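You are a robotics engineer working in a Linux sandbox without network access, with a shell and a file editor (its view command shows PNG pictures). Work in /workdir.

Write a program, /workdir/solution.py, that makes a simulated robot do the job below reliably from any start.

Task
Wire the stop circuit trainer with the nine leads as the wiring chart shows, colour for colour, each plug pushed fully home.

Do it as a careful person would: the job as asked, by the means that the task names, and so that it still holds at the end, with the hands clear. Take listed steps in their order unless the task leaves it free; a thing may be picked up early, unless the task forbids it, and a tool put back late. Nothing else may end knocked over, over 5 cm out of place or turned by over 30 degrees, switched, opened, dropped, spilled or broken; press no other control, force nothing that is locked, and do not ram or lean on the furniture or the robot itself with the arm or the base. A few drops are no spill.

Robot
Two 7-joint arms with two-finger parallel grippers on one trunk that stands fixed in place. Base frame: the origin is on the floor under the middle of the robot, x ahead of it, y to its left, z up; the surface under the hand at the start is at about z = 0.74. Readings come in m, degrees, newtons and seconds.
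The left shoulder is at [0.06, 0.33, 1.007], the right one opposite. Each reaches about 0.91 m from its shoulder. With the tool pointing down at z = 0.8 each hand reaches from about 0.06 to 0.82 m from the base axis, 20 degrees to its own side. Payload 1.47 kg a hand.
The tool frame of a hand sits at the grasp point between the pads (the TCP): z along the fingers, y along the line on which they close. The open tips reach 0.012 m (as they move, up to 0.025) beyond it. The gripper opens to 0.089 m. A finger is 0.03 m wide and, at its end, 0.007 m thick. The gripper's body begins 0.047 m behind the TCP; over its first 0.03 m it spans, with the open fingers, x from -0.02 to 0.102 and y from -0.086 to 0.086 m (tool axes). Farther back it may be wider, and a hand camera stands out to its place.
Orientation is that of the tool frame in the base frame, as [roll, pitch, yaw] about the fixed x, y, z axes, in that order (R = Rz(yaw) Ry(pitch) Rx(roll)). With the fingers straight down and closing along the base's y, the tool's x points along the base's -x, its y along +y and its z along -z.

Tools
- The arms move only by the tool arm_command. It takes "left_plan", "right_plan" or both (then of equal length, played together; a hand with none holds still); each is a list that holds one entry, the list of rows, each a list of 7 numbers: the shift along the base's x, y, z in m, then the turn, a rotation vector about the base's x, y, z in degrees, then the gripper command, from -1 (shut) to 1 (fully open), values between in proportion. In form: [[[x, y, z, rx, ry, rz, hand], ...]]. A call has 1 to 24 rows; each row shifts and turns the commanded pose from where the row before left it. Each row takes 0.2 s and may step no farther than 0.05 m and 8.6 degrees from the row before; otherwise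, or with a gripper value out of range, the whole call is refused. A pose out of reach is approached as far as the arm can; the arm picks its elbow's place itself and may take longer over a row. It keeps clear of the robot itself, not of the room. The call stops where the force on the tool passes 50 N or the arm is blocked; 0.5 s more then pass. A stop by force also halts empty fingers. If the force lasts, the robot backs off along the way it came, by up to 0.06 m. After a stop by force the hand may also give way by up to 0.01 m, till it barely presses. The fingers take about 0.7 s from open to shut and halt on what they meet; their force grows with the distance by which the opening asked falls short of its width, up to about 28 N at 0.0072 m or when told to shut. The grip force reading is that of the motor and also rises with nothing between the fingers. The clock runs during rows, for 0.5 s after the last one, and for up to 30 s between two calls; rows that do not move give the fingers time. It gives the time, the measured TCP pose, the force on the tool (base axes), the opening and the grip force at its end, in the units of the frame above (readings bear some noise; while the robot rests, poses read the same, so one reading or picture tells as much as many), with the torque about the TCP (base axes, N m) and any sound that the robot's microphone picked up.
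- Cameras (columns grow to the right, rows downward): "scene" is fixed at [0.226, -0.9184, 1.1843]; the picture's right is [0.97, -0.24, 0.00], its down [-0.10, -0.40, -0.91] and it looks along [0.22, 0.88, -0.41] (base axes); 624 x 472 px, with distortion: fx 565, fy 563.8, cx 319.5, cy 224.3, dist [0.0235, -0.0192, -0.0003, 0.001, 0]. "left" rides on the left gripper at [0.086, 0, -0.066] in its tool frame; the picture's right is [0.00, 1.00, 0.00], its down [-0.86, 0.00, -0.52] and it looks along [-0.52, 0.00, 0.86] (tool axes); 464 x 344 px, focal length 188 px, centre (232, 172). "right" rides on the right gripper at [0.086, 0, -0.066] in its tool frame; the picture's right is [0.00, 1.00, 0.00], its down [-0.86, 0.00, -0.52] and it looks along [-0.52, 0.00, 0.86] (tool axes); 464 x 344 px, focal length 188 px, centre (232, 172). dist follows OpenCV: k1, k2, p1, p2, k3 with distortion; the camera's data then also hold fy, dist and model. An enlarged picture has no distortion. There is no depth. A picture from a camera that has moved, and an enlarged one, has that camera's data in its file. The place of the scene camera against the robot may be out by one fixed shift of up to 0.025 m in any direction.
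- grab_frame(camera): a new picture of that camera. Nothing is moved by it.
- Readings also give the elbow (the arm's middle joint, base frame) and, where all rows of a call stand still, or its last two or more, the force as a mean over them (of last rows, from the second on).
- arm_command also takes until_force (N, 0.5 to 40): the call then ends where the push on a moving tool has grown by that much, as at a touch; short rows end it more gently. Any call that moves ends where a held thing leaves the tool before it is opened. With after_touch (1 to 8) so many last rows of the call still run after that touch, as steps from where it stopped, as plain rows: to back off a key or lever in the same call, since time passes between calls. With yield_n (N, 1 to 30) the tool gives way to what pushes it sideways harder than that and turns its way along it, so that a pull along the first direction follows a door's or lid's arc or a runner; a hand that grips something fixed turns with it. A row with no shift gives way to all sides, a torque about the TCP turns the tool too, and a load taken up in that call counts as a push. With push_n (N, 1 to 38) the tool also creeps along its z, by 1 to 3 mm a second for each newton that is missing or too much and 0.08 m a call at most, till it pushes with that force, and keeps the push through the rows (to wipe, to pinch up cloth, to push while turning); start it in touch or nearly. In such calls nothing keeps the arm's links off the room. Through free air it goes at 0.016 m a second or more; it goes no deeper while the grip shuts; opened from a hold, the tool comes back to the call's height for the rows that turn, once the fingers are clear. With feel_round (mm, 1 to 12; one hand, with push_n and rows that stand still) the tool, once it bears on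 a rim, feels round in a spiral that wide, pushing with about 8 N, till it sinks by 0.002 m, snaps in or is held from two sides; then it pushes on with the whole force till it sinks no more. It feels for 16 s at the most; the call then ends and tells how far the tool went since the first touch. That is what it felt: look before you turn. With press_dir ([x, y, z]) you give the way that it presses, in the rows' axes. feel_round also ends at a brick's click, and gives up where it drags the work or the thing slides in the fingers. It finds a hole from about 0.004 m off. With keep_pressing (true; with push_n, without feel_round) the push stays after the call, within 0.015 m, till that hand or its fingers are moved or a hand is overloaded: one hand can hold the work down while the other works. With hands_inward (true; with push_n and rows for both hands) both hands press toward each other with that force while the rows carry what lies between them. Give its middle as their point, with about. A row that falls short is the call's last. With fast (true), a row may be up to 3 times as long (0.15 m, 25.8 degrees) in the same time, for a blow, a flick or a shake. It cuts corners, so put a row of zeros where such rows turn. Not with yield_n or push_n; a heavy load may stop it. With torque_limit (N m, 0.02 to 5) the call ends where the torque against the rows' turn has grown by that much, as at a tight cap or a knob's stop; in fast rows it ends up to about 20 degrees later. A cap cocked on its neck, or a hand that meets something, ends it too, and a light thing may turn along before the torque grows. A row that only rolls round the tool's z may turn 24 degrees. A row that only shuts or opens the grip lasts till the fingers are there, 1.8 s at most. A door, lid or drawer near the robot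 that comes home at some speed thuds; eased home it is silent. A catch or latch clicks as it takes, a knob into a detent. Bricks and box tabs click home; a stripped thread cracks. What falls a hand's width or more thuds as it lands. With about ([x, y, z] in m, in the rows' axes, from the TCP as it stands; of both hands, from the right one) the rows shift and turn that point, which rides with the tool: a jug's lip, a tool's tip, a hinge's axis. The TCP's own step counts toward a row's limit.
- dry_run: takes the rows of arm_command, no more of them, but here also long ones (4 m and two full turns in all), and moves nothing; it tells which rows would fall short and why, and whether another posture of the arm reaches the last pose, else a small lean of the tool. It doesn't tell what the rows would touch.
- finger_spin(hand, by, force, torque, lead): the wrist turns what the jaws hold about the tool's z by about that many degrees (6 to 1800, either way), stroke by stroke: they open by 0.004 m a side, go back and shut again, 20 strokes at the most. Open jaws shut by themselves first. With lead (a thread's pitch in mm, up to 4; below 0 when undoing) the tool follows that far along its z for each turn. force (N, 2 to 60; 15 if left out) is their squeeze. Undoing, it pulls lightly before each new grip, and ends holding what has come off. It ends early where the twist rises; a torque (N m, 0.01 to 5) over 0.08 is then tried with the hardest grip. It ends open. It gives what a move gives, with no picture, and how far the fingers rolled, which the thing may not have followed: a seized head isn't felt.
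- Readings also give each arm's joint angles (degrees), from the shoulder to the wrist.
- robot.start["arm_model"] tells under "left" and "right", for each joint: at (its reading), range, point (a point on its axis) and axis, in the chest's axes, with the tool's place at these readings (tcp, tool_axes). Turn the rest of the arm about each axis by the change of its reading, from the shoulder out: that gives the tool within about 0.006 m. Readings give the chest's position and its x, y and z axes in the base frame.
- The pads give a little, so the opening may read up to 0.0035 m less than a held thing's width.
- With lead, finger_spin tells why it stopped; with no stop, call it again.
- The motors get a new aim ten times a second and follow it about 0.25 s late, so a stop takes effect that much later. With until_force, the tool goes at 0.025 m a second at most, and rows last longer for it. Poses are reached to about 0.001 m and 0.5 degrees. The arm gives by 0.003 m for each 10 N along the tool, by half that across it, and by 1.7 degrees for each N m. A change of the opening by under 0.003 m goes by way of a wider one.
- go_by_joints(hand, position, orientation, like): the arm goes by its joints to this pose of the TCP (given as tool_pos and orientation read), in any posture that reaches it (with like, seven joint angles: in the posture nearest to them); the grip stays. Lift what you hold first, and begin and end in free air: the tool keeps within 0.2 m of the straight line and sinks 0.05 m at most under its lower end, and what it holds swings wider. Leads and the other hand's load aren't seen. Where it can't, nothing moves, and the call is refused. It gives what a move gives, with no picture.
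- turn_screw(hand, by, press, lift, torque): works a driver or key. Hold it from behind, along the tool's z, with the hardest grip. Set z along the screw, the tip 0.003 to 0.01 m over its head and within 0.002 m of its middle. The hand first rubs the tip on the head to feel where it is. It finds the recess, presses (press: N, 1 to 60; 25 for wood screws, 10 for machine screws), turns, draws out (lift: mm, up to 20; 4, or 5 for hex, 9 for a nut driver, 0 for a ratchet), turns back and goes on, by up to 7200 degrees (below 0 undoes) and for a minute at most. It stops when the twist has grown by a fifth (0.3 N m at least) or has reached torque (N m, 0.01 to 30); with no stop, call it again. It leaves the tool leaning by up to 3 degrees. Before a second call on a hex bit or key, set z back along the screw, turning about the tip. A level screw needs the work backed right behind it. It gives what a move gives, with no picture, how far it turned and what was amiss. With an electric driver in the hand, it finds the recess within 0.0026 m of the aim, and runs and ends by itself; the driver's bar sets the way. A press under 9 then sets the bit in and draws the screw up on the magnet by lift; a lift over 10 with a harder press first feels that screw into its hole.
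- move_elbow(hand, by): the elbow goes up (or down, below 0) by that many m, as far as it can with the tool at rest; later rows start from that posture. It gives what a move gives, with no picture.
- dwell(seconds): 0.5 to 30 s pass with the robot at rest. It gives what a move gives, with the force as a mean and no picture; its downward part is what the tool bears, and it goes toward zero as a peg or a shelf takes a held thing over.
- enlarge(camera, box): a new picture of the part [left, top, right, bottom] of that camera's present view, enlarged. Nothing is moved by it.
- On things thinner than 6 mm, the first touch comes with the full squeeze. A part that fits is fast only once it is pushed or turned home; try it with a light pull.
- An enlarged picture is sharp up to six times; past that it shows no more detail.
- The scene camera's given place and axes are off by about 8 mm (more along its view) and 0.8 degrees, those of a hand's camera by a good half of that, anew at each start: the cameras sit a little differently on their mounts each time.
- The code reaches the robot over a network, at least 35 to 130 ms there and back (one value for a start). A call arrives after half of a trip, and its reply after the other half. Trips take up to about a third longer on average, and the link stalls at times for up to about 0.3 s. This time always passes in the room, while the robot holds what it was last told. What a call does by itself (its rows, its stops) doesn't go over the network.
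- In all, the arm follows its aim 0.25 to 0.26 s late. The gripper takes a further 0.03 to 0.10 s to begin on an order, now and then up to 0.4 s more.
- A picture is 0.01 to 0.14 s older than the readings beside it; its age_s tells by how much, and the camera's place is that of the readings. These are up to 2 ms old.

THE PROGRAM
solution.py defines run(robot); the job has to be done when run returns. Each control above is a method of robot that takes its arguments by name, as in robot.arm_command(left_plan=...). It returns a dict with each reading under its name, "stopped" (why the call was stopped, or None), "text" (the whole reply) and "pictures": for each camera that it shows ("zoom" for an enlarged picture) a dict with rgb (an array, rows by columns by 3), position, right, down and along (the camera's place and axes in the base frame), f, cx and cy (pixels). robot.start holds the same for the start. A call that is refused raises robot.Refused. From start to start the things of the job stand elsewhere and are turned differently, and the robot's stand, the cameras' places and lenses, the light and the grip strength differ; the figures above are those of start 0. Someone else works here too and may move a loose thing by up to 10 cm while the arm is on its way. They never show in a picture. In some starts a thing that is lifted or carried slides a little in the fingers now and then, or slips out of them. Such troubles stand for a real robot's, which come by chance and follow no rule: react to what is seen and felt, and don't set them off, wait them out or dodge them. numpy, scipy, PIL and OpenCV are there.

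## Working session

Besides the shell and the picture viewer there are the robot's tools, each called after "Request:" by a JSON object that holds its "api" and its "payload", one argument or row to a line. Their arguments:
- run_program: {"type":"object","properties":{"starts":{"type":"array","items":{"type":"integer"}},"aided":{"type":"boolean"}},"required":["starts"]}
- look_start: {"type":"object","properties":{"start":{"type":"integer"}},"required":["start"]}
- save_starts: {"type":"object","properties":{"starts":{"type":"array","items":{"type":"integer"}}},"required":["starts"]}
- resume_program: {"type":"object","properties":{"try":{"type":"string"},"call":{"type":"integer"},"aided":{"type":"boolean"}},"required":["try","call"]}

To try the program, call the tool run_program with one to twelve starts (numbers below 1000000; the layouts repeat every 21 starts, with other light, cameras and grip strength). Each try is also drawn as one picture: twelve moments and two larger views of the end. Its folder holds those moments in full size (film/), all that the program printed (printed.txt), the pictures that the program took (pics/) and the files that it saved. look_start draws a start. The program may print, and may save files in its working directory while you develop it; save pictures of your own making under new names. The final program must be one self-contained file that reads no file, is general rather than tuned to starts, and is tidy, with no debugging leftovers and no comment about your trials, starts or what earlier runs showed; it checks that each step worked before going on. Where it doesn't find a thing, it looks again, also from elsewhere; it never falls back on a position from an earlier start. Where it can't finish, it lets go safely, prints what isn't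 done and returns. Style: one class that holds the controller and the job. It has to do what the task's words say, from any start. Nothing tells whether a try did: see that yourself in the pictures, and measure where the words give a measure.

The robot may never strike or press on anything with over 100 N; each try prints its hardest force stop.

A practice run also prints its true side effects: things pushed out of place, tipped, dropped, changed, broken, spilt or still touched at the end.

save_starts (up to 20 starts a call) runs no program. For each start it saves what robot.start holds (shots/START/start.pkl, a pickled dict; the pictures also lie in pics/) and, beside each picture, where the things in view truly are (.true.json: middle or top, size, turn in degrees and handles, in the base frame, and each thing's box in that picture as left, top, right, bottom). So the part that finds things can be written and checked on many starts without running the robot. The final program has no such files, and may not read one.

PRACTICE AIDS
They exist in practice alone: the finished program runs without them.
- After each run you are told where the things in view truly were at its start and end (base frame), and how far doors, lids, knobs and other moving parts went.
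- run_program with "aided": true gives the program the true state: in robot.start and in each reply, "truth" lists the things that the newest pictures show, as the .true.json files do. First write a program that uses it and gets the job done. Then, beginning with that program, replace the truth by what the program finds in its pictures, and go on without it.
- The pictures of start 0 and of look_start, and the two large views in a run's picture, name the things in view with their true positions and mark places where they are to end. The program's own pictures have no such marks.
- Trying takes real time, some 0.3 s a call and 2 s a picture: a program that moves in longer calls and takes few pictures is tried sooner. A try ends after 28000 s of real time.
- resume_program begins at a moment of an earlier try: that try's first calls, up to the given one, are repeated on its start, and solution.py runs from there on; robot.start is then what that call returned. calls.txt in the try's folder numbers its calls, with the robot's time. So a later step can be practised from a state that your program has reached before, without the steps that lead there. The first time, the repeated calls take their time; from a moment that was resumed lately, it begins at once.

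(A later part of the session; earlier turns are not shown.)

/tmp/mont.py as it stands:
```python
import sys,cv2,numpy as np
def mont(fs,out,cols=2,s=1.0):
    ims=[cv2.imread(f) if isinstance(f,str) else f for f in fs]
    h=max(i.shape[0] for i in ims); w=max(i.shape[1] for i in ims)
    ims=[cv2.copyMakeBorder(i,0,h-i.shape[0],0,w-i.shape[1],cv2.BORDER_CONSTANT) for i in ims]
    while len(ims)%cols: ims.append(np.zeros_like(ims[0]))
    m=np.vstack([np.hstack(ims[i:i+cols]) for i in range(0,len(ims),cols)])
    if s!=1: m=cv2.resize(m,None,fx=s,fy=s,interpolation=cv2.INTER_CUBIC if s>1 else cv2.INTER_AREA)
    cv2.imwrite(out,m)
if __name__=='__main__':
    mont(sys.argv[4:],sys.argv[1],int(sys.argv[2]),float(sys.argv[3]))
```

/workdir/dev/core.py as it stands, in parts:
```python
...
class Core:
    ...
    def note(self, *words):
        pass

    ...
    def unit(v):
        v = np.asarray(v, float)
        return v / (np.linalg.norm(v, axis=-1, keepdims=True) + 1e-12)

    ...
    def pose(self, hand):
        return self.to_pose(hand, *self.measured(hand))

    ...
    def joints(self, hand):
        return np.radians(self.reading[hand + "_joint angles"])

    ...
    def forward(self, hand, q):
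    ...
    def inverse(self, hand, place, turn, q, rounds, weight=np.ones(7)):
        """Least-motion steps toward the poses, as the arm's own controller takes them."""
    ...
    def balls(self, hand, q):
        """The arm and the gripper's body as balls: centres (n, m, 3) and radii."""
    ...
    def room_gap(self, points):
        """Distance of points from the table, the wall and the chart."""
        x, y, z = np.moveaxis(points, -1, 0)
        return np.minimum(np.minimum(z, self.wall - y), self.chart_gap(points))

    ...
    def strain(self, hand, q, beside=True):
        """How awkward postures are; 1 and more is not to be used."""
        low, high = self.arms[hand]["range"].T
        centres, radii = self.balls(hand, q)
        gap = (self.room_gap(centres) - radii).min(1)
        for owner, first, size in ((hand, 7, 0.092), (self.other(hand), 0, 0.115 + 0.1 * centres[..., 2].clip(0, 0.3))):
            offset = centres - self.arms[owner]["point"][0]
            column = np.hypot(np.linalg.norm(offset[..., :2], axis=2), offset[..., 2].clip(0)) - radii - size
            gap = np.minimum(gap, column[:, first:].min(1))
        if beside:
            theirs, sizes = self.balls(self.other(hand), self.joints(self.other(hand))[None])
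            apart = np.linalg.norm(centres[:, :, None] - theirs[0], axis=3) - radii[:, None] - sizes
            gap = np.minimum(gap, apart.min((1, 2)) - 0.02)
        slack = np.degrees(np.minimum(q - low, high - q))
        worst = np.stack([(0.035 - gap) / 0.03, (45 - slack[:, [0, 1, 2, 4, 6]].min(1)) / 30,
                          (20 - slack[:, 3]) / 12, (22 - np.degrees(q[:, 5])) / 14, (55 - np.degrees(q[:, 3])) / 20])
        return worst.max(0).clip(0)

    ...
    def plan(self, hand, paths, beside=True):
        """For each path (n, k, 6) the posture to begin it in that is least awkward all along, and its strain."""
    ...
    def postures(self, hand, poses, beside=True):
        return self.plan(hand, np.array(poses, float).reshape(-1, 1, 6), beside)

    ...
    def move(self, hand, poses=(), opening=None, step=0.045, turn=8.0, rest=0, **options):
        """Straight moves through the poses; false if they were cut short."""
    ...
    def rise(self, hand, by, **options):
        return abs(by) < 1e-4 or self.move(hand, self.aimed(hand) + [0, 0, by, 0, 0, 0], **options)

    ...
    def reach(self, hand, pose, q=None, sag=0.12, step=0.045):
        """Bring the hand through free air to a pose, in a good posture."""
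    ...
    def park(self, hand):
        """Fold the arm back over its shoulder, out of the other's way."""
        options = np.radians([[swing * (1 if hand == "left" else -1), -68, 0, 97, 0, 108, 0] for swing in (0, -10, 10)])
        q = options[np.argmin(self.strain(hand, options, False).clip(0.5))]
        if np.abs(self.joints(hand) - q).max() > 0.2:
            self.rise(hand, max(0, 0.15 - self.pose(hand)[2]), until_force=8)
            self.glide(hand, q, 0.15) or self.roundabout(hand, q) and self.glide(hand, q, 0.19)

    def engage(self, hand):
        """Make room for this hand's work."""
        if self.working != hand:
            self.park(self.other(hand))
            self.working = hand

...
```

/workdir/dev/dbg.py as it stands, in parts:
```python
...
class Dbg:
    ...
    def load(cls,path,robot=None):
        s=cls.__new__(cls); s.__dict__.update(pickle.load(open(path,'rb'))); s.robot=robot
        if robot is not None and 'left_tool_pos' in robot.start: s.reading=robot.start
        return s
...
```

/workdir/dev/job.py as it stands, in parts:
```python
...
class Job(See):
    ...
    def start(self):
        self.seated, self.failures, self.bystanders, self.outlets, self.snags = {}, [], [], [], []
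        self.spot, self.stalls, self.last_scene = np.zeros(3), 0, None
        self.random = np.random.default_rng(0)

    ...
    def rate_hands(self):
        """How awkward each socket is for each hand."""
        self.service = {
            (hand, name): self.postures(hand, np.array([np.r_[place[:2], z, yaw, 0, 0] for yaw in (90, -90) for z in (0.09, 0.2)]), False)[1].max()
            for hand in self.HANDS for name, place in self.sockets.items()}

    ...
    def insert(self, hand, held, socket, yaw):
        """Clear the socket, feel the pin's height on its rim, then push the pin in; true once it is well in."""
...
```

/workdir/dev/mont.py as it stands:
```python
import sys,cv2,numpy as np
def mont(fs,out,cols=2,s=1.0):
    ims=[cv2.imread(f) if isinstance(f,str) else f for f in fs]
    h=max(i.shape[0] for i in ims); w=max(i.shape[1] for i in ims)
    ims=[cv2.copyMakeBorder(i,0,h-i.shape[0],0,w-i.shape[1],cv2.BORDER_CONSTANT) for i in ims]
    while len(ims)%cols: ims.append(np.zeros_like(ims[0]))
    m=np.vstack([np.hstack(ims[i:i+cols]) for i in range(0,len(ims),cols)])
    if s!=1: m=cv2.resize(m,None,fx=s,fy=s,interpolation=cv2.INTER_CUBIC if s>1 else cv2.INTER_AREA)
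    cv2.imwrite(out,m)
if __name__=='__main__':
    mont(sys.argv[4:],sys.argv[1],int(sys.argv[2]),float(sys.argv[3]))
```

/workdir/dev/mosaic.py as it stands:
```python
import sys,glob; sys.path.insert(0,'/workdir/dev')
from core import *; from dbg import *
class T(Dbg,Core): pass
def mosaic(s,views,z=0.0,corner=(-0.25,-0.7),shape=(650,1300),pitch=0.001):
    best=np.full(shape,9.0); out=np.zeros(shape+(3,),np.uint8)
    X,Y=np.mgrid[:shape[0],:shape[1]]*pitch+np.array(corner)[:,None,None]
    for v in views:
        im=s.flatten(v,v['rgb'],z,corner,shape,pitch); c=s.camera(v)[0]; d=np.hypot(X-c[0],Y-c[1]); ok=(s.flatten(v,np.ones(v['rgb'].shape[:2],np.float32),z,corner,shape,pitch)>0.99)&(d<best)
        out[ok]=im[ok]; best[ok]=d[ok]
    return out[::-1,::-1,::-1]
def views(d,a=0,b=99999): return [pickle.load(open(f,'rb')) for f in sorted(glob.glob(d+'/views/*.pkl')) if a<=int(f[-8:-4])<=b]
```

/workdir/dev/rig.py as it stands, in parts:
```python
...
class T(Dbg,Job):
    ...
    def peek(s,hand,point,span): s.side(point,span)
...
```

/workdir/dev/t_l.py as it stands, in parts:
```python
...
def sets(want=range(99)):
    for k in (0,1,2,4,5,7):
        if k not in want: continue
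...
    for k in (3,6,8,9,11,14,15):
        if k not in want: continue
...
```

```bash
cd /workdir; sed -n 666,682p dev/job.py; echo ......; sed -n 226,272p dev/see.py; cat dev/t_h.py; cat dev/t_b.py
```

```text
    def mate_of(self, socket):
        return next(lead[3 - lead.index(socket)] for lead in self.WIRING if socket in lead[1:])

    def tethers(self):
        """The plugs that are in while their leads' other plugs are not."""
        return [plug for name, plug in self.seated.items() if self.mate_of(name) not in self.seated]

    def next_socket(self, colour):
        """Where the first plug of a loose lead of that colour is to go."""
        return next((a for _, a, b in self.WIRING if self.colour_of(a) == colour and a not in self.seated and b not in self.seated), None)

    def choices(self, scene, colour, plugs, marks, extra, lead=None):
        """The best grip on each of some plugs and the best on a cable, with an extra cost."""
        socket, found = self.next_socket(colour), []
        for plug in plugs:
            stuck = any(p is not plug and p.axis[2] < -0.94 for p in plugs)
            found.append((self.best_grip(self.plug_grips(scene, plug), socket), 12 * stuck + 12 * max(0, 0.75 - plug.quality)))
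......
                points, normals = self.contour(view["eye"], rear, axis)
                like, sure = self.evidence(view, colour, points[:, None] + normals[:, None] * np.linspace(-band, band, 13)[:, None])
                sure = sure[:, 3:].all(1)
                like = np.maximum.accumulate(like[:, ::-1], 1)[:, ::-1]
                good = sure & (like[:, 0] > 0.7) & (like[:, -1] < 0.35)
                tested += sure.sum()
                offsets.append((np.trapezoid(like, dx=band / 6) - band)[good])
                rows.append(np.c_[normals, normals * ((points - centre) @ axis)[:, None]][good])
            rows, offsets, step = np.vstack(rows), np.concatenate(offsets), np.zeros(6)
            if len(offsets) < 6:
                return rear, axis, 0.0, 0
            hold = np.vstack([prior, np.r_[0, 0, 0, axis]])
            pull = np.r_[prior @ (first - np.r_[centre, axis]), 0]
            for _ in range(3):
                weight = 1 / np.sqrt(1 + ((offsets - rows @ step) / (0.2 * band)) ** 2)
                step = np.linalg.lstsq(np.vstack([rows * weight[:, None], hold]), np.r_[offsets * weight, pull], rcond=None)[0]
            axis = self.unit(axis + step[3:])
            rear = centre + step[:3] - 0.015 * axis
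        borne = (np.abs(offsets - rows @ step) < 0.0009).sum()
        return rear, axis, borne / max(tested, 1), borne

    def support(self, views, colour, points):
        """Mean likeness to the colour at points, over the views that can tell."""
        like, sure = np.moveaxis(np.array([self.evidence(v, colour, points) for v in views]), 1, 0)
        return ((like * sure).sum(0) + 0.1) / (sure.sum(0) + 0.3)

    def complete_plug(self, views, colour, rear, axis):
        """Tell a barrel's pin end by its outlet and its pin."""
        options = []
        for rear, axis in ((rear, axis), (rear + self.BARREL * axis, -axis)):
            first, second = self.across(axis)
            angles = np.radians(np.arange(0, 360, 10))[:, None]
            ways = np.cos(angles) * first + np.sin(angles) * second
            r, s = np.mgrid[0.008:0.0141:0.002, -0.0018:0.002:0.0018].reshape(2, -1)[..., None]
            points = rear + (self.OUTLET + s) * axis + r * ways[:, None]
            outlet = (self.support(views, colour, points) * (points[..., 2] > self.floor(points) - 0.001)).mean(1)
            beside = self.support(views, colour, rear + (self.OUTLET + 3 * s[::3]) * axis + r[::3] * ways[:, None])
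            beside += self.support(views, colour, rear + (self.OUTLET - 3 * s[::3]) * axis + r[::3] * ways[:, None])
            outlet -= 0.2 * beside.mean(1)
            marks = []
            for view in views:
                side = self.unit(np.cross(axis, rear - view["eye"]))
                points = rear + np.linspace(0.035, 0.045, 6)[:, None, None] * axis + np.linspace(-0.0035, 0.0035, 11)[:, None] * side
                like, sure = self.evidence(view, colour, points)
                grey = np.log(self.read(view, view["grey"], points, 1.0))
                ridge = np.abs(grey - np.linspace(grey[:, 0], grey[:, -1], 11).T)[:, 2:-2].mean(1).clip(0, 0.25)
                metal = self.read(view, view["metal"], points)
# offline: begin_lead on a stored survey, up to the motion
from t_l import *
class O(T):
    def note(s,*a):
        if a[0] in('leads','choices'): print(*a)
    def show(s,sc): pass
    def inspect(s,hand,centre,span):
        V,s.V=s.V,[]; return V
    def attempt(s,grips,scene):
        grips=sorted(grips,key=lambda g:g.cost+g.extra); print(' ',*[s.told(g) for g in grips[:3]]); g=grips[0]; s.forget(scene,g.lead)
        spot=s.landing_spot(scene,g.hand,g.socket); held=Record(rear=np.array([0,0,.014]),axis=np.array([0,0,1.]),outlet=np.array([0,1.,0]))
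        t=time.time(); P,c=s.approaches(scene,held,g.socket,spot,None); k=c.argmin(); way=s.heading(P[k][0][3]-90)
        te=Record(rear=s.sockets[g.socket]+[0,0,.03],outlet=way); s.seated[g.socket]=te
        P2,c2=s.approaches(scene,held,s.mate_of(g.socket),te.rear,te); o=np.argsort(c2)[:24]; st=[s.plan(h,P2[o],False)[1] for h in s.HANDS]
        print('  spot',spot[:2],'outlet',s.bearing(way).round(),'c %.1f'%c[k],'gate',P2[o[0]][0].round(2),'c %.1f'%c2[o[0]],[(x[0].round(1),(x<.9).sum()) for x in st],'t%.1f'%(time.time()-t))
for k,s,V in sets(list(map(int,sys.argv[1:]))):
    s.__class__=O; s.V=V; s.start(); s.working='left'; t=time.time(); s.rate_hands(); print(k,''.join(n+' ' for n in s.sockets if s.service['left',n]>.9),'|',''.join(n+' ' for n in s.sockets if s.service['right',n]>.9))
    sc=s.survey(); t1=time.time(); s.begin_lead(sc); print('  t %.0f %.0f'%(t1-t,time.time()-t1))
from vis import *
class T(Dbg,See):
    def note(s,*a): pass
def truth(s,k):
    T_={}
    for f in glob.glob('/workdir/shots/%d/pics/*.true.json'%(k%21)):
        j=json.load(open(f)); j=j if isinstance(j,list) else j.get('things',j)
        for t in j:
            if 'plug' in t['name']: T_[(t['name'],tuple(t['centre']))]=t
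    return [(s.COLOURS.index(n.split()[0]),s.turn.T@(np.array(m)-s.origin),t) for (n,m),t in T_.items()]
def load(k,run='015'):
    d='/workdir/runs/%s_start%d'%(run,k); n=T.load(d+'/setup.pkl').ncalls; V=views(d,n+1)
    if run!='008': return T.load(d+'/setup.pkl'),V
    if not os.path.exists(d+'/cal.pkl'):
        s=T.load(d+'/end.pkl'); s.calibrate(views(d),0.003); s.learn_print(views(d,0,n)); s.dump(d+'/cal.pkl')
    return T.load(d+'/cal.pkl'),V
if __name__=='__main__':
  ims=[]
  for k in map(int,sys.argv[2:]):
    s,V=load(k,sys.argv[1])
    t=time.time(); [s.study(v) for v in V]; t1=time.time(); sc=s.carve(V,np.array([-1,-1]),np.array([1,1])); t2=time.time(); s.find_plugs(sc); t3=time.time()
    out=[]
    for c,m,tt in truth(s,k):
        e=[(np.linalg.norm(p.rear+0.024*p.axis+0.0045*p.outlet-m),i) for i,p in enumerate(sc.plugs) if p.colour==c]
        out.append('%s%.0f'%('ygbrk'[c],min(e)[0]*1000 if e else 999))
    print(k,'t %.1f %.1f %.1f'%(t1-t,t2-t1,t3-t2),[sum(p.colour==c for p in sc.plugs) for c in range(5)],' '.join(out),'| q',' '.join('%s%.0f/%.0f'%('ygbrk'[p.colour],p.quality*100,p.margin*100) for p in sc.plugs if p.quality<0.75 or p.margin<0.25))
    ims.append(top(s,sc,lo=(-0.2,-0.58),hi=(0.33,0.48)))
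  mont(ims[:2],'/workdir/pics/a.png',1)
```

```bash
cd /workdir/dev; cat t_l.py | head -30; cat > t_r.py <<'E'
from t_l import *
for k,s,V in sets(list(map(int,sys.argv[1:]))):
    s.__class__=T; print(k,s.origin.round(2), [s.arms[h]['point'][0].round(2) for h in s.HANDS])
    for name in ('P','R','K','A','D'):
      for h in s.HANDS:
        place=s.sockets[name]
        st=s.postures(h,np.array([np.r_[place[:2],z,yaw,0,0] for z in (0.09,0.2) for yaw in range(0,360,45) ]),False)[1].reshape(2,-1).max(0)
        print('  ',name,h,st.round(1))
E
python t_r.py 5 0 1
```

```text
# crops round black plugs: rgb | black like
from rig import *
import glob,json,t_b
from mosaic import views
from mont import mont
def sets(want=range(99)):
    for k in (0,1,2,4,5,7):
        if k not in want: continue
        d='/workdir/runs/025_start%d'%k; s=T.load(sorted(glob.glob(d+'/step*.pkl'))[0]); s.learn_print(views(d,4,s.ncalls)); yield k,s,[v for v in views(d,s.ncalls+1,s.ncalls+36) if v['hand']!='scene'][:12]
    for k in (3,6,8,9,11,14,15):
        if k not in want: continue
        s,V=t_b.load(k,'008'); s.__class__=T; s.learn_print(views('/workdir/runs/008_start%d'%k,0,T.load('/workdir/runs/008_start%d/setup.pkl'%k).ncalls)); yield k,s,V
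if __name__=='__main__':
  ims=[]
  for k,s,V in sets():
    P=[m for c,m,t in t_b.truth(s,k) if c==4]
    if not P: continue
    p=np.mean(P,0); v=min(V,key=lambda v:np.abs(s.project(v,p)-(232,172)).max()); s.study(v); u=s.project(v,p).astype(int).clip((110,75),(354,269))
    crop=lambda im:im[u[1]-75:u[1]+75,u[0]-110:u[0]+110]
    l=(v['like'][4]*255).astype(np.uint8); l=np.dstack([l,l*~v['murky'],l*~v['murky']]); l[...,1]|=(v['like'][:4].max(0)>0.5)*np.uint8(70)
    ims+=[crop((255*(v['rgb'][...,::-1]/255.)**0.75).astype(np.uint8)),crop(l)]
  mont(ims,'/workdir/pics/a.png',4,1.5)
0 [ 0.43 -0.09  0.74] [array([-0.37,  0.42,  0.27]), array([-0.37, -0.24,  0.27])]
   P left [0.  0.  0.5 0.3 1.  0.5 0.  0. ]
   P right [0.4 0.4 0.4 0.4 0.6 0.4 0.4 0.4]
   R left [1.1 1.1 1.1 1.1 1.4 1.1 1.1 1.1]
   R right [0.5 0.5 0.5 0.5 1.  0.5 0.5 0.5]
   K left [10. 10. 10. 10. 10. 10. 10. 10.]
   K right [0.  0.  0.  0.  1.3 0.  0.  0. ]
   A left [0.  0.  0.  1.3 0.  0.  0.  0. ]
   A right [0.  0.  0.  0.  0.1 1.3 0.  0. ]
   D left [0.  0.  0.3 1.2 0.  0.  0.  0. ]
   D right [0.  0.  0.  0.  0.  1.4 0.4 0. ]
1 [0.58 0.11 0.74] [array([-0.52,  0.23,  0.27]), array([-0.52, -0.43,  0.27])]
   P left [0.  0.  0.  1.1 0.  0.  0.  0. ]
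   P right [0.  0.  0.  0.  0.6 1.3 0.  0. ]
   R left [0.  0.  0.  0.9 0.1 0.  0.  0. ]
   R right [0.  0.  0.  0.  0.7 1.1 0.  0. ]
   K left [0.5 0.5 0.5 1.1 0.5 0.5 0.5 0.5]
   K right [0.  0.  0.  0.  0.4 0.4 0.  0. ]
   A left [0.  0.  0.  0.2 0.7 0.  0.  0. ]
   A right [10.  10.  10.  10.  10.  10.2 10.  10. ]
   D left [0.  0.  0.  0.6 0.8 0.  0.  0. ]
   D right [0.  0.  0.  0.  0.  0.8 0.1 0. ]
5 [ 0.38 -0.09  0.74] [array([-0.32,  0.42,  0.27]), array([-0.32, -0.24,  0.27])]
   P left [0.6 0.6 1.1 0.8 2.5 2.2 0.8 0.8]
   P right [1.  1.  1.  1.  1.  1.1 1.1 1. ]
   R left [1.1 1.1 1.5 1.6 3.  1.9 1.2 1.1]
   R right [1.2 1.2 1.2 1.2 1.4 1.2 1.2 1.2]
   K left [10.8 10.8 10.8 10.8 10.8 10.8 10.8 10.8]
   K right [0.  0.  0.  0.  0.9 0.  0.  0. ]
   A left [ 0.   0.   0.2 10.5  0.1  0.   0.   0. ]
   A right [ 0.   0.   0.   0.   0.2 10.5  0.2  0. ]
   D left [0.  0.  0.6 1.2 0.  0.  0.  0. ]
   D right [0.  0.  0.  0.  0.  1.  0.4 0. ]
```

```bash
cd /workdir/dev; cat > t_r.py <<'E'
from t_l import *
for k,s,V in sets([5]):
    s.__class__=T
    print(np.degrees(s.arms['right']['range']).round())
    for name,h in (('R','right'),('P','right'),('R','left')):
        place=s.sockets[name]
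        for z in (0.06,0.09,0.14,0.2):
          for tilt in (0,):
            q,st=s.postures(h,np.array([np.r_[place[:2],z,yaw,tilt,0] for yaw in (0,90) ]),False)
            print('  ',name,h,z,st.round(2),np.degrees(q).round().tolist())
E
python t_r.py; python - <<'E'
import json,glob,numpy as np
for k in range(21):
    for f in glob.glob('/workdir/shots/%d/pics/*scene*.true.json'%k):
        j=json.load(open(f)); j=j if isinstance(j,list) else j.get('things',j)
        print(k,[(t['name'],t.get('centre',t.get('top'))) for t in j if 'plug' not in t['name'] and 'lead' not in t['name']][:2])
E
```

```text
[[-175.  175.]
 [-116.  118.]
 [-175.  175.]
 [  -3.  181.]
 [-175.  175.]
 [ -95.  178.]
 [-175.  175.]]
   R right 0.06 [1.41 1.41] [[39.0, -55.0, -55.0, 178.0, -54.0, 56.0, 37.0], [39.0, -55.0, -55.0, 178.0, -54.0, 56.0, -53.0]]
   R right 0.09 [1.18 1.18] [[45.0, -69.0, -55.0, 175.0, -54.0, 72.0, 41.0], [45.0, -69.0, -55.0, 175.0, -54.0, 72.0, -49.0]]
   R right 0.14 [0.96 0.96] [[26.0, -61.0, -25.0, 173.0, -24.0, 68.0, 22.0], [26.0, -61.0, -25.0, 173.0, -24.0, 68.0, -68.0]]
   R right 0.2 [0.21 0.21] [[34.0, -66.0, -25.0, 163.0, -23.0, 81.0, 27.0], [34.0, -66.0, -25.0, 163.0, -23.0, 81.0, -63.0]]
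   P right 0.06 [1.27 1.26] [[56.0, -50.0, -55.0, 176.0, -53.0, 53.0, 52.0], [56.0, -50.0, -55.0, 176.0, -53.0, 53.0, -38.0]]
   P right 0.09 [1.05 1.05] [[62.0, -64.0, -55.0, 174.0, -53.0, 68.0, 56.0], [62.0, -64.0, -55.0, 174.0, -53.0, 68.0, -34.0]]
   P right 0.14 [0.61 0.6 ] [[80.0, -89.0, -55.0, 166.0, -56.0, 97.0, 69.0], [80.0, -89.0, -55.0, 166.0, -56.0, 97.0, -21.0]]
   P right 0.2 [0.12 0.12] [[49.0, -62.0, -25.0, 162.0, -22.0, 78.0, 41.0], [49.0, -62.0, -25.0, 162.0, -22.0, 78.0, -49.0]]
   R left 0.06 [1.3  1.73] [[45.0, 66.0, 55.0, 62.0, -51.0, 74.0, 94.0], [58.0, 56.0, 25.0, 65.0, -23.0, 64.0, 173.0]]
   R left 0.09 [1.1 1.5] [[45.0, 64.0, 55.0, 61.0, -49.0, 76.0, 93.0], [59.0, 54.0, 25.0, 63.0, -22.0, 67.0, 173.0]]
   R left 0.14 [1.09 1.18] [[59.0, 51.0, 25.0, 59.0, -20.0, 73.0, 82.0], [73.0, 49.0, 0.0, 60.0, 0.0, 72.0, 163.0]]
   R left 0.2 [0.77 1.23] [[73.0, 48.0, 0.0, 51.0, 0.0, 81.0, 73.0], [73.0, 48.0, 0.0, 51.0, 0.0, 81.0, 163.0]]
0 []
1 []
2 []
3 []
4 []
5 []
6 []
7 []
8 []
9 []
10 []
11 []
12 []
13 []
14 []
15 []
16 []
17 []
18 []
19 []
20 []
```

```bash
cd /workdir; sed -i 's|(20 - slack\[:, 3\]) / 12|(20 - slack[:, 3]) / 18|' dev/core.py; ls runs/025_start5/*.pkl; cat > solution.py <<'E'
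import sys; sys.path.insert(0,'/workdir/dev')
from rig import *
import glob
def run(robot):
    s=T.load(sorted(glob.glob('/workdir/runs/025_start5/step*.pkl'))[0],robot); s.start(); s.pops=0; s.working=None; s.verbose=2
    s.rate_hands(); s.note({k:round(v,1) for k,v in s.service.items() if v>0.5})
    s.engage('right')
    for name in ('R','P'):
        p=s.sockets[name]
        for yaw in (0,90,-90):
            q,st=s.plan('right',np.array([[np.r_[p[:2],z,yaw,0,0] for z in (0.15,0.075)]]))
            s.note(name,yaw,st,np.degrees(q).round())
            ok=s.reach('right',np.r_[p[:2],0.15,yaw,0,0],q[0]); s.note(ok)
            if ok:
                s.move('right',np.r_[p[:2],0.075,yaw,0,0],step=0.01,rest=2); s.note('err',s.pose('right')-np.r_[p[:2],0.075,yaw,0,0])
                s.peek('right',np.r_[p[:2],0.2],0.9)
                s.rise('right',0.075)
E
grep -n "" runs/025_start5/calls.txt | sed -n 25,45p
```

```text
runs/025_start5/end.pkl
runs/025_start5/step_0040.pkl
runs/025_start5/step_0097.pkl
runs/025_start5/step_0192.pkl
runs/025_start5/step_0264.pkl
runs/025_start5/step_0318.pkl
25:25 35.2 s arm_command
26:26 35.3 s enlarge
27:27 37.6 s go_by_joints
28:28 38.6 s arm_command
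29:29 38.6 s enlarge
30:30 43.0 s go_by_joints
31:31 44.1 s arm_command
32:32 44.2 s enlarge
33:33 46.6 s arm_command
34:34 46.7 s enlarge
35:35 51.3 s arm_command
36:36 51.4 s enlarge
37:37 54.1 s go_by_joints
38:38 55.1 s arm_command
39:39 55.2 s enlarge
40:40 58.4 s arm_command
41:41 70.1 s arm_command
42:42 70.2 s enlarge
43:43 72.0 s arm_command
44:44 72.0 s enlarge
45:45 73.5 s go_by_joints
```

Request:
{"api": "resume_program", "payload": {
  "try": "025_start5",
  "call": 40
}}

```text
start 5: the program ran to its end; ended at 112 s after 32 calls; force stops 0; side effects: none; picture: runs/027_start5/film.png
truly, at the start (base frame, m): yellow lead middle [0.459, 0.291, 0.746]; yellow plug middle [0.407, 0.254, 0.747], turned 79.0 degrees; yellow plug middle [0.362, 0.25, 0.747], turned 56.0 degrees; yellow lead middle [0.491, 0.078, 0.76]; yellow plug middle [0.445, 0.101, 0.745], turned -104.0 degrees; yellow plug middle [0.455, -0.034, 0.746], turned -16.0 degrees; green lead middle [0.51, 0.093, 0.762]; green plug middle [0.453, 0.234, 0.749], turned 126.0 degrees; green plug middle [0.455, 0.035, 0.746], turned 176.0 degrees; green lead middle [0.606, -0.071, 0.745]; green plug middle [0.572, -0.095, 0.746], turned -141.0 degrees; green plug middle [0.562, -0.136, 0.746], turned 136.0 degrees; black lead middle [0.5, -0.088, 0.76]; black plug middle [0.454, -0.087, 0.746], turned 14.0 degrees; black plug middle [0.438, -0.125, 0.763], turned 5.0 degrees; blue lead middle [0.5, -0.31, 0.751]
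truly, at the end (base frame, m): yellow lead middle [0.459, 0.291, 0.746]; yellow plug middle [0.407, 0.254, 0.747], turned 79.0 degrees; yellow plug middle [0.362, 0.25, 0.747], turned 56.0 degrees; yellow lead middle [0.491, 0.078, 0.76]; yellow plug middle [0.445, 0.101, 0.745], turned -104.0 degrees; yellow plug middle [0.455, -0.034, 0.746], turned -16.0 degrees; green lead middle [0.51, 0.093, 0.762]; green plug middle [0.453, 0.234, 0.749], turned 126.0 degrees; green plug middle [0.455, 0.035, 0.746], turned 176.0 degrees; green lead middle [0.606, -0.071, 0.745]; green plug middle [0.572, -0.095, 0.746], turned -141.0 degrees; green plug middle [0.562, -0.136, 0.746], turned 136.0 degrees; black lead middle [0.5, -0.088, 0.76]; black plug middle [0.454, -0.087, 0.746], turned 14.0 degrees; black plug middle [0.438, -0.125, 0.763], turned 5.0 degrees; blue lead middle [0.5, -0.31, 0.751]
```

```bash
cd /workdir; cut -c1-230 runs/027_start5/log.txt; cat dev/log.sh; cat dev/t_p.py
```

```text
[  40   58.0     2] {('left', 'D'): np.float64(0.6), ('left', 'H'): np.float64(0.8), ('left', 'P'): np.float64(1.1), ('left', 'K'): np.float64(10.8), ('left', 'N'): np.float64(9.9), ('left', 'R'): np.float64(1.5), ('right', 'P'): 
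[  41   61.4     2]   jump left False [-0.172  0.298  0.547 -9.617 16.8   27.6  ] [ 26. -38.  24.  96. -20. 121.  30.] ['the left forearm leant on something, up to 48 N', 'hardest press of base, trunk or arm so far: 40 N', 'stoppe
[  41   61.4     2] roundabout [0.     0.0074 0.0235 0.     4.0054]
[  42   63.6     2]   jump left True [ 0.077  0.288  0.32   0.783 -0.     0.1  ] [-44. -21.  53. 113.  17.  80.   5.] ['hardest press of base, trunk or arm so far: 40 N']
[  43   66.8     2]   jump left False [ -0.205   0.256   0.531 -11.017  22.5    25.9  ] [ 26. -42.  30. 100. -16. 117.  37.] ['the left forearm leant on something, up to 61 N', 'hardest press of base, trunk or arm so far: 40 N', '
[  43   66.8     2] R 0 [1.0155] [[ 27. -62. -25. 171. -23.  70.  23.]]
[  44   68.4     2]   jump right True [-0.12  -0.225  0.15   0.083 -0.2    0.2  ] [ 25. -61. -23. 171. -22.  69.  21.] ['hardest press of base, trunk or arm so far: 40 N']
[  45   69.4     2]   cmd right 2  [-0.1198 -0.2249  0.1504  0.0826 -0.      0.1   ] w 0.0888 F [-0.4 -0.3  0.1] [ 25. -61. -23. 171. -22.  69.  21.] ['hardest press of base, trunk or arm so far: 40 N']
[  45   69.4     2] True
[  46   72.0     2]   cmd right 10  [-0.1207 -0.2259  0.075   0.0826 -0.      0.1   ] w 0.0888 F [-0.4 -0.3 -0.3] [ 21. -49. -29. 180. -29.  49.  21.] ['hardest press of base, trunk or arm so far: 40 N']
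[  46   72.0     2] err [-0.0007 -0.0009 -0.      0.0826 -0.      0.1   ]
[  48   73.1     2]   cmd right 2  [-0.1215 -0.2258  0.1499  0.0826  0.2     0.1   ] w 0.0888 F [0.8 0.2 0.5] [ 25. -62. -23. 172. -22.  70.  21.] ['hardest press of base, trunk or arm so far: 40 N']
[  48   73.1     2] R 90 [1.0153] [[ 27. -62. -25. 171. -23.  70. -67.]]
[  49   75.6     2]   jump right True [-0.12  -0.225  0.15  90.283  0.1    0.1  ] [ 28. -62. -26. 171. -24.  70. -67.] ['hardest press of base, trunk or arm so far: 40 N']
[  50   76.6     2]   cmd right 2  [-0.1201 -0.2249  0.1501 90.0826  0.2     0.1   ] w 0.0888 F [-0.4 -1.1  0.7] [ 27. -62. -26. 171. -24.  70. -67.] ['hardest press of base, trunk or arm so far: 40 N']
[  50   76.6     2] True
[  51   79.1     2]   cmd right 10  [-0.1204 -0.2255  0.0759 90.0826  0.2     0.1   ] w 0.0888 F [-0.2  0.1 -0.4] [ 24. -50. -32. 179. -32.  50. -67.] ['hardest press of base, trunk or arm so far: 40 N']
[  51   79.1     2] err [-0.0004 -0.0005  0.0009  0.0826  0.2     0.1   ]
[  53   80.2     2]   cmd right 2  [-0.1195 -0.2259  0.1512 90.0826  0.1    -0.2   ] w 0.0888 F [-0.7 -0.3  0.7] [ 27. -62. -25. 171. -23.  70. -67.] ['hardest press of base, trunk or arm so far: 40 N']
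[  53   80.2     2] R -90 [1.017] [[ 27. -62. -25. 171. -23.  70. 113.]]
[  54   84.5     2]   jump right True [ -0.12   -0.225   0.15  -89.917   0.1     0.1  ] [ 24. -61. -22. 171. -20.  69. 110.] ['hardest press of base, trunk or arm so far: 40 N']
[  55   85.5     2]   cmd right 2  [ -0.1198  -0.2246   0.1501 -89.9174   0.1      0.1   ] w 0.0888 F [ 0.3 -0.3  0.1] [ 24. -61. -22. 171. -20.  69. 110.] ['hardest press of base, trunk or arm so far: 40 N']
[  55   85.5     2] True
[  56   88.0     2]   cmd right 10  [ -0.1195  -0.2248   0.0742 -89.9174   0.1      0.1   ] w 0.0888 F [0.1 0.2 0.7] [ 21. -48. -28. 180. -28.  48. 111.] ['hardest press of base, trunk or arm so far: 40 N']
[  56   88.0     2] err [ 0.0005  0.0002 -0.0008  0.0826  0.1     0.1   ]
[  58   89.1     2]   cmd right 2  [ -0.1199  -0.2257   0.1497 -89.9174   0.1      0.3   ] w 0.0888 F [-0.3  0.2  0.2] [ 24. -61. -22. 172. -21.  69. 110.] ['hardest press of base, trunk or arm so far: 40 N']
[  58   89.1     2] P 0 [0.9197] [[ 42. -58. -25. 170. -23.  68.  38.]]
[  59   92.3     2]   cmd right 13  [-0.1203 -0.1703  0.1496  0.0826  0.1     0.    ] w 0.0888 F [ 0.8  0.1 -0.3] [ 52. -63. -34. 169. -32.  72.  46.] ['hardest press of base, trunk or arm so far: 40 N']
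[  59   92.3     2] True
[  60   94.9     2]   cmd right 10  [-0.1204 -0.1688  0.0741 -0.0174  0.1     0.    ] w 0.0888 F [ 1.  -0.6  0.1] [ 50. -50. -45. 176. -43.  53.  47.] ['hardest press of base, trunk or arm so far: 40 N']
[  60   94.9     2] err [-0.0004  0.0012 -0.0009 -0.0174  0.1     0.    ]
[  62   96.0     2]   cmd right 2  [-0.1201 -0.1687  0.1488 -0.0174  0.4     0.    ] w 0.0888 F [-0.7 -0.5  0.3] [ 53. -63. -35. 169. -32.  72.  46.] ['hardest press of base, trunk or arm so far: 40 N']
[  62   96.0     2] P 90 [0.9191] [[ 42. -58. -25. 170. -23.  68. -52.]]
[  63   98.7     2]   jump right True [-0.12  -0.17   0.15  89.883 -0.2   -0.1  ] [ 41. -58. -24. 170. -22.  67. -53.] ['hardest press of base, trunk or arm so far: 40 N']
[  64   99.7     2]   cmd right 2  [-0.1201 -0.1696  0.15   89.7826 -0.1    -0.1   ] w 0.0888 F [-0.  -0.6 -0.1] [ 41. -58. -24. 170. -22.  67. -53.] ['hardest press of base, trunk or arm so far: 40 N']
[  64   99.7     2] True
[  65  102.3     2]   cmd right 10  [-0.1209 -0.1694  0.0747 89.7826 -0.1    -0.1   ] w 0.0888 F [ 0.2 -0.6  0.3] [ 38. -45. -29. 178. -29.  46. -53.] ['hardest press of base, trunk or arm so far: 40 N']
[  65  102.3     2] err [-0.0009  0.0006 -0.0003 -0.2174 -0.1    -0.1   ]
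[  67  103.3     2]   cmd right 2  [-0.1202 -0.1688  0.15   89.7826 -0.1    -0.3   ] w 0.0888 F [-0.1 -0.9  0.1] [ 40. -58. -23. 170. -21.  67. -53.] ['hardest press of base, trunk or arm so far: 40 N']
[  67  103.3     2] P -90 [0.9211] [[ 42. -58. -25. 170. -23.  68. 128.]]
[  68  107.6     2]   jump right True [ -0.12   -0.17    0.15  -89.917  -0.      0.   ] [ 39. -57. -22. 170. -20.  66. 125.] ['hardest press of base, trunk or arm so far: 40 N']
[  69  108.6     2]   cmd right 2  [ -0.1197  -0.1703   0.1499 -89.8174  -0.       0.1   ] w 0.0888 F [-0.  -0.1  0.7] [ 39. -57. -22. 170. -20.  66. 125.] ['hardest press of base, trunk or arm so far: 40 N']
[  69  108.6     2] True
[  70  111.2     2]   cmd right 10  [ -0.1192  -0.1702   0.074  -89.8174  -0.       0.    ] w 0.0888 F [-0.7  0.6 -0.7] [ 36. -43. -27. 178. -26.  45. 125.] ['hardest press of base, trunk or arm so far: 40 N']
[  70  111.2     2] err [ 0.0008 -0.0002 -0.001   0.1826 -0.      0.    ]
[  72  112.2     2]   cmd right 2  [ -0.1193  -0.169    0.1506 -89.9174  -0.       0.3   ] w 0.0888 F [-0.2  0.   0.1] [ 39. -57. -22. 170. -20.  66. 125.] ['hardest press of base, trunk or arm so far: 40 N']
#!/bin/bash
# log.sh RUN_DIR [from to width] : compact log
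grep -vE "the force on the tool changed|^\[.*\] (lead|calibrated|trainer|scene|lift |pressed|closed 0.012|pushed)|heard: snap" /workdir/runs/$1/log.txt | awk -v a=${2:-0} -v b=${3:-99999} '{n=substr($0,2,4)+0} /^\[/{on=(n>=a&&n<=b)} on' | sed -E 's/^\[ *([0-9]+) +([0-9]+)\.[0-9] +[0-9]+\]/\1/; s/  +/ /g; s/\[ /[/g; s/namespace//; s/array//g; s/np.float64//g; s/([0-9]\.[0-9]{4})[0-9]+/\1/g; s/([1-9]\.[0-9])[0-9]+/\1/g; s/([ [-])0\./\1./g' | cut -c1-${4:-150}
# t_p.py RUN a b cols scale : scene-camera peeks
from vis import *
a=sys.argv; ims=[]
for v in views('/workdir/runs/'+a[1],int(a[2]),int(a[3])):
    if v['hand']=='scene':
        im=v['rgb'][...,::-1].copy(); cv2.putText(im,str(v['call']),(4,22),0,0.8,(255,0,255),2); ims.append(im)
mont(ims,'/workdir/pics/a.png',int(a[4]),float(a[5]))
```

```bash
cd /workdir/dev; cat > t_s.py <<'E'
from rig import *
import glob
s=T.load(sorted(glob.glob('/workdir/runs/025_start5/step*.pkl'))[0])
for q in ([26,-38,24,96,-20,121,30],[26,-42,30,100,-16,117,37],[0,-68,0,97,0,108,0],[-10,-68,0,97,0,108,0],[-44,-21,53,113,17,80,5]):
    q=np.radians([q]); c,r=s.balls('left',q); print(s.strain('left',q,False).round(2), (s.room_gap(c)-r).round(3)); 
    if q[0,0]>0.1: print(c[0].round(2).tolist(), s.forward('left',q)[2][0].round(3).tolist())
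print(np.degrees(s.joints('left')), s.arms['left']['point'][0])
E
python t_s.py; grep -n "leant" /workdir/runs/0*/log.txt | cut -c1-220 | head -20
```

```text
[1.8] [[ 0.039  0.022 -0.019  0.073  0.072  0.161  0.223  0.258  0.251  0.278  0.224  0.27 ]]
[[-0.39, 0.45, 0.4], [-0.46, 0.47, 0.53], [-0.42, 0.51, 0.54], [-0.5, 0.43, 0.51], [-0.41, 0.39, 0.6], [-0.36, 0.32, 0.68], [-0.32, 0.24, 0.76], [-0.22, 0.24, 0.68], [-0.21, 0.25, 0.65], [-0.2, 0.24, 0.6], [-0.2, 0.3, 0.62], [-0.11, 0.25, 0.64]] [[-0.32, 0.425, 0.267], [-0.32, 0.425, 0.267], [-0.482, 0.504, 0.498], [-0.457, 0.468, 0.528], [-0.317, 0.242, 0.756], [-0.317, 0.242, 0.756], [-0.222, 0.237, 0.677]]
[1.81] [[ 0.036  0.018 -0.019  0.065  0.076  0.174  0.244  0.291  0.285  0.314  0.259  0.307]]
[[-0.4, 0.45, 0.39], [-0.48, 0.47, 0.52], [-0.43, 0.51, 0.54], [-0.52, 0.44, 0.5], [-0.44, 0.39, 0.59], [-0.4, 0.31, 0.66], [-0.36, 0.22, 0.73], [-0.27, 0.2, 0.66], [-0.25, 0.21, 0.63], [-0.23, 0.21, 0.58], [-0.23, 0.26, 0.6], [-0.15, 0.22, 0.63]] [[-0.32, 0.425, 0.267], [-0.32, 0.425, 0.267], [-0.496, 0.511, 0.485], [-0.477, 0.472, 0.515], [-0.361, 0.221, 0.731], [-0.361, 0.221, 0.731], [-0.265, 0.204, 0.656]]
[0.99] [[0.06  0.065 0.005 0.135 0.04  0.055 0.04  0.07  0.075 0.125 0.065 0.099]]
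[0.] [[0.082 0.109 0.05  0.178 0.078 0.088 0.067 0.076 0.077 0.121 0.062 0.085]]
[0.] [[0.102 0.148 0.091 0.215 0.139 0.17  0.171 0.207 0.212 0.262 0.202 0.235]]
[-33.8 -22.6  24.8 104.8   9.4  95.8  -9.6] [-0.3199  0.4247  0.2671]
/workdir/runs/027_start5/log.txt:2:[  41   61.4     2]   jump left False [-0.172  0.298  0.547 -9.617 16.8   27.6  ] [ 26. -38.  24.  96. -20. 121.  30.] ['the left forearm leant on something, up to 48 N', 'hardest press
/workdir/runs/027_start5/log.txt:5:[  43   66.8     2]   jump left False [ -0.205   0.256   0.531 -11.017  22.5    25.9  ] [ 26. -42.  30. 100. -16. 117.  37.] ['the left forearm leant on something, up to 61 N', 'hardest
```

View /workdir/runs/027_start5/film.png

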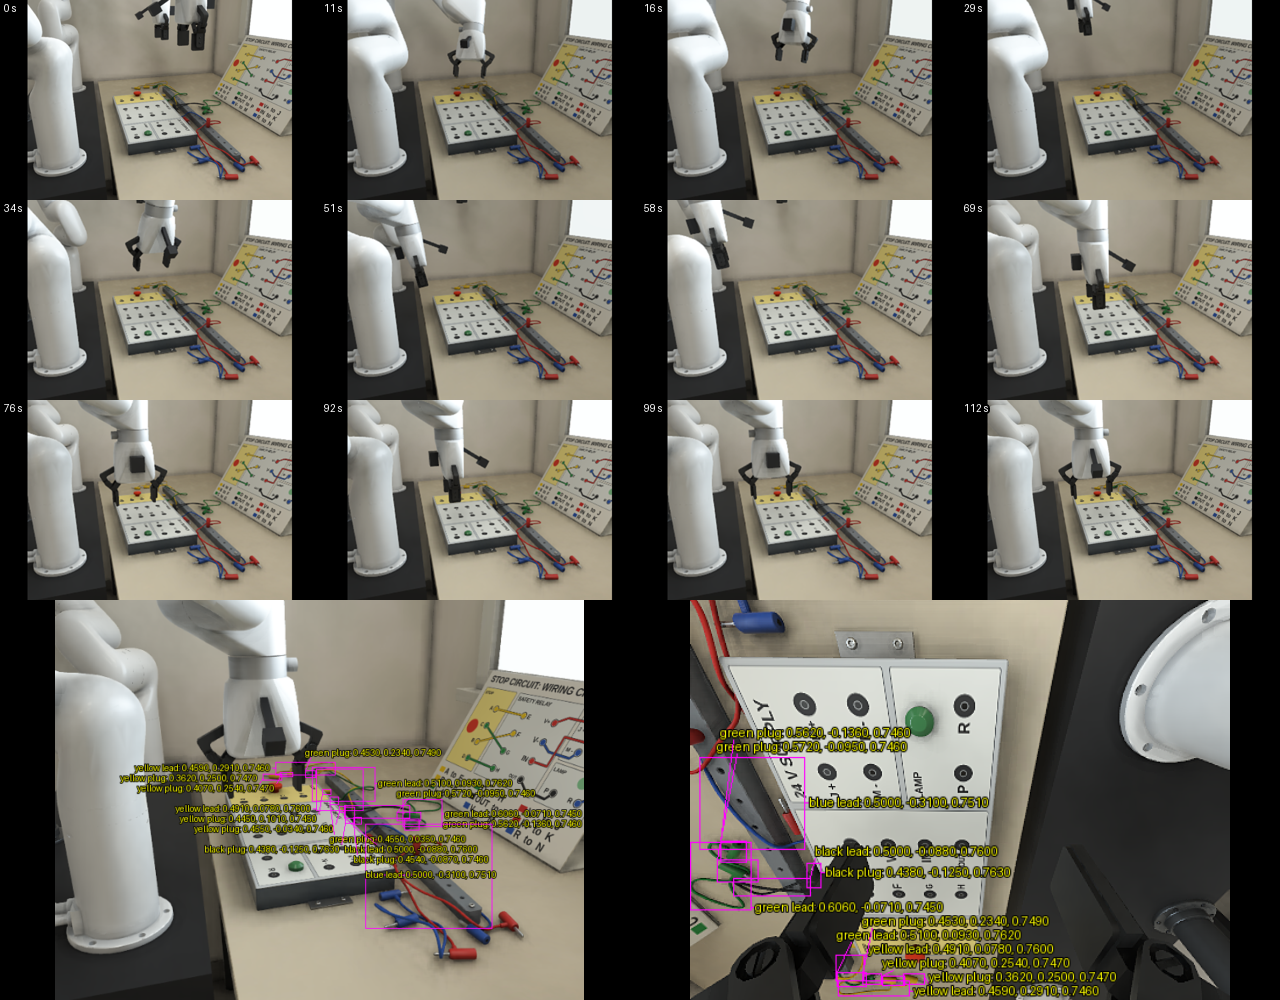

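```bash
cd /workdir/dev; cat > t_s.py <<'E'
from rig import *
import glob
s=T.load(sorted(glob.glob('/workdir/runs/025_start5/step*.pkl'))[0])
s.note=print
def jump(hand,q):
    print('jump',np.degrees(q).round(), s.forward(hand,q[None])[0].round(3), s.strain(hand,np.linspace(s.joints(hand),q,8)).round(1)); s.reading[hand+'_joint angles']=np.degrees(q); return True
s.jump=jump; s.rise=lambda *a,**k:True
s.park('left')
E
python t_s.py; cut -c1-200 /workdir/runs/026*/log.txt | head -20; sed -n 38,48p /workdir/runs/027_start5/calls.txt; grep -n "leant" -A2 /workdir/runs/027_start5/log.txt | cut -c100-500 | head -3
```

```text
jump [-10. -68.   0.  97.   0. 108.   0.] [[-0.251  0.437  0.634]] [0. 0. 0. 0. 0. 0. 0. 0.]
[   1    4.9     1] jump refused it found no way there; nothing moved [[  32.   -6.   -2.  113.   -0.   73. -150.]
 [   0.  -62.    0.  100.    0.  105.    0.]]
[  14   35.1     2] jump refused it found no way there; nothing moved [[ 36. -10.  -4. 116.  -1.  74.  33.]
 [  0. -62.   0. 100.   0. 105.   0.]]
[  25   65.1     2] jump refused it found no way there; nothing moved [[ 37. -10.  -4. 116.  -1.  74.  33.]
 [  0. -62.   0. 100.   0. 105.   0.]]
[  28   68.8     2] jump refused it found no way there; nothing moved [[ -0. -62.   0. 100.   0. 105.   0.]
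 [-73. -67. -28.  99.  -8.  92. -27.]]
[  32   74.2     2]   jump left False [ -0.435   0.628   0.642 142.7    68.1     4.6  ] [-141.  -13.   -7.  100.   -1.   26.   -2.] ['stopped (left hand): the force on the tool passed its limit at 50 
38 54.7 s arm_command
39 54.8 s enlarge
40 58.0 s arm_command
41 61.4 s go_by_joints
42 63.6 s go_by_joints
43 66.8 s go_by_joints
44 68.4 s go_by_joints
45 69.4 s arm_command
46 72.0 s arm_command
47 72.0 s enlarge
48 73.1 s arm_command
  96. -20. 121.  30.] ['the left forearm leant on something, up to 48 N', 'hardest press of base, trunk or arm so far: 40 N', 'stopped (left hand): the arm was blocked (forearm on something outside); the commanded pose is now the measured one']

113.  17.  80.   5.] ['hardest press of base, trunk or arm so far: 40 N']
```

```bash
cd /workdir/dev; cat /workdir/runs/026*/printed.txt | cut -c1-200 | head -20; cat /workdir/runs/026*/calls.txt | tr '\n' ';' | cut -c1-900; ls /workdir/runs/026*; cat > t_s.py <<'E'
from rig import *
import glob
s=T.load(sorted(glob.glob('/workdir/runs/025_start5/step*.pkl'))[0])
def dev(a,b):
    p,r,_,_=s.forward('left',np.radians(np.linspace(a,b,13))); line=np.linspace(p[0],p[-1],13)
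    print(a,b,'dev',np.linalg.norm(p-line,axis=1).max().round(3),'low',(p[:,2].min()-min(p[0,2],p[-1,2])).round(3),p[-1].round(3),r[-1][:,2].round(2))
dev([-33.8,-22.6,24.8,104.8,9.4,95.8,-9.6],[-10,-68,0,97,0,108,0])
dev([-33.8,-22.6,24.8,104.8,9.4,95.8,-9.6],[45,-45,24,94,-27,128,44])
dev([32,-6,-2,113,0,73,-150],[0,-62,0,100,0,105,0])
dev([36,-10,-4,116,-1,74,33],[0,-62,0,100,0,105,0])
E
python t_s.py
```

```text
left True 4.9 [ 0.19  0.33  0.62  0.1  37.1   0.  ] 1
right True 9.4 [ 0.19 -0.33  0.62  0.   36.8   0.1 ] 4
every row is in reach
1 4.9 s go_by_joints;2 7.3 s go_by_joints;3 9.4 s go_by_joints;4 11.2 s go_by_joints;5 13.0 s go_by_joints;6 13.9 s arm_command;7 14.0 s dry_run;8 14.1 s dry_run;9 14.1 s dry_run;10 14.2 s dry_run;11 14.2 s dry_run;12 14.3 s dry_run;13 14.4 s dry_run;14 14.4 s dry_run;15 14.5 s dry_run;16 14.5 s dry_run;17 14.6 s dry_run;18 14.7 s dry_run;19 14.8 s dry_run;20 14.8 s dry_run;21 18.1 s arm_command;22 18.1 s dry_run;23 18.2 s dry_run;24 18.2 s dry_run;25 18.3 s dry_run;26 18.3 s dry_run;27 18.4 s dry_run;28 18.5 s dry_run;29 18.5 s dry_run;30 18.6 s dry_run;31 18.7 s dry_run;32 18.7 s dry_run;33 18.8 s dry_run;34 18.9 s dry_run;35 18.9 s dry_run;36 23.2 s go_by_joints;37 24.2 s arm_command;38 24.3 s dry_run;39 24.4 s dry_run;40 24.5 s dry_run;41 24.5 s dry_run;42 24.6 s dry_run;43 24.7 s dry_run;44 24.7 s dry_run;45 24.8 s dry_run;46 24.9 s dry_run;47 24.9 s dry_run;48 25.0 s dry_run;49 25.
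calls.txt
end.pkl
film
film.png
log.txt
pics
printed.txt
probe.pkl
solution.py
views
[-33.8, -22.6, 24.8, 104.8, 9.4, 95.8, -9.6] [-10, -68, 0, 97, 0, 108, 0] dev 0.048 low 0.0 [-0.251  0.437  0.634] [ 0.67  0.12 -0.73]
[-33.8, -22.6, 24.8, 104.8, 9.4, 95.8, -9.6] [45, -45, 24, 94, -27, 128, 44] dev 0.077 low 0.0 [-0.246  0.325  0.586] [ 0.52  0.32 -0.79]
[32, -6, -2, 113, 0, 73, -150] [0, -62, 0, 100, 0, 105, 0] dev 0.088 low 0.0 [-0.195  0.425  0.617] [ 0.6  0.  -0.8]
[36, -10, -4, 116, -1, 74, 33] [0, -62, 0, 100, 0, 105, 0] dev 0.086 low 0.0 [-0.195  0.425  0.617] [ 0.6  0.  -0.8]
```

```bash
cd /workdir/dev; cat > t_s.py <<'E'
from rig import *
import glob
s=T.load(sorted(glob.glob('/workdir/runs/025_start5/step*.pkl'))[0])
q0=np.radians([[-10,-68,0,97,0,108,0]]); p,r,pts,_=s.forward('left',q0); print(pts[0,[1,3,5]].round(2))
rng=np.random.default_rng(0); lo,hi=s.arms['left']['range'].T
Q=rng.uniform(lo,hi,(3000,7)); Q,m=s.inverse('left',np.repeat(p,3000,0),np.repeat(r,3000,0),Q,60); Q=np.degrees(Q[m<1e-3])
a=np.array([-33.8,-22.6,24.8,104.8,9.4,95.8,-9.6]); b=np.array([26,-38,24,96,-20,121,30])
c=s.unit(Q-a)@s.unit(b-a); 
for i in np.argsort(-c)[:6]: print(Q[i].round(),c[i].round(3))
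Q=Q[(Q[:,1]<0)&(Q[:,5]>0)&(np.abs(Q[:,2])<90)]
for q in Q[np.argsort(Q[:,2])][::len(Q)//14]: print(q.round())
E
python t_s.py
```

```text
[[-0.32  0.42  0.27]
 [-0.57  0.38  0.43]
 [-0.47  0.4   0.76]]
[ 85. -51.  19.  89. -48. 143.  66.] 0.999
[ 86. -51.  19.  89. -49. 144.  67.] 0.999
[ 87. -51.  19.  89. -49. 144.  67.] 0.999
[ 85. -51.  19.  89. -48. 143.  66.] 0.999
[ 87. -51.  19.  89. -49. 144.  68.] 0.999
[ 84. -51.  19.  89. -48. 143.  66.] 0.999
[-124.  -46.  -20.   86.   54.  154.  -78.]
[-143.  -40.  -19.   83.   56.  165.  -92.]
[-93. -55. -17.  91.  44. 136. -59.]
[-76. -59. -15.  93.  37. 127. -48.]
[-63. -62. -12.  94.  30. 121. -39.]
[-38. -66.  -7.  96.  17. 112. -21.]
[-26. -67.  -4.  97.  10. 109. -12.]
[-12. -68.  -1.  97.   1. 108.  -2.]
[  4. -68.   3.  97.  -8. 109.  10.]
[ 21. -66.   7.  96. -18. 112.  23.]
[ 43. -62.  12.  94. -30. 120.  39.]
[ 56. -59.  15.  93. -37. 127.  48.]
[ 72. -55.  17.  91. -44. 135.  58.]
[ 85. -51.  19.  89. -48. 143.  66.]
[ 99. -47.  19.  87. -53. 152.  76.]
```

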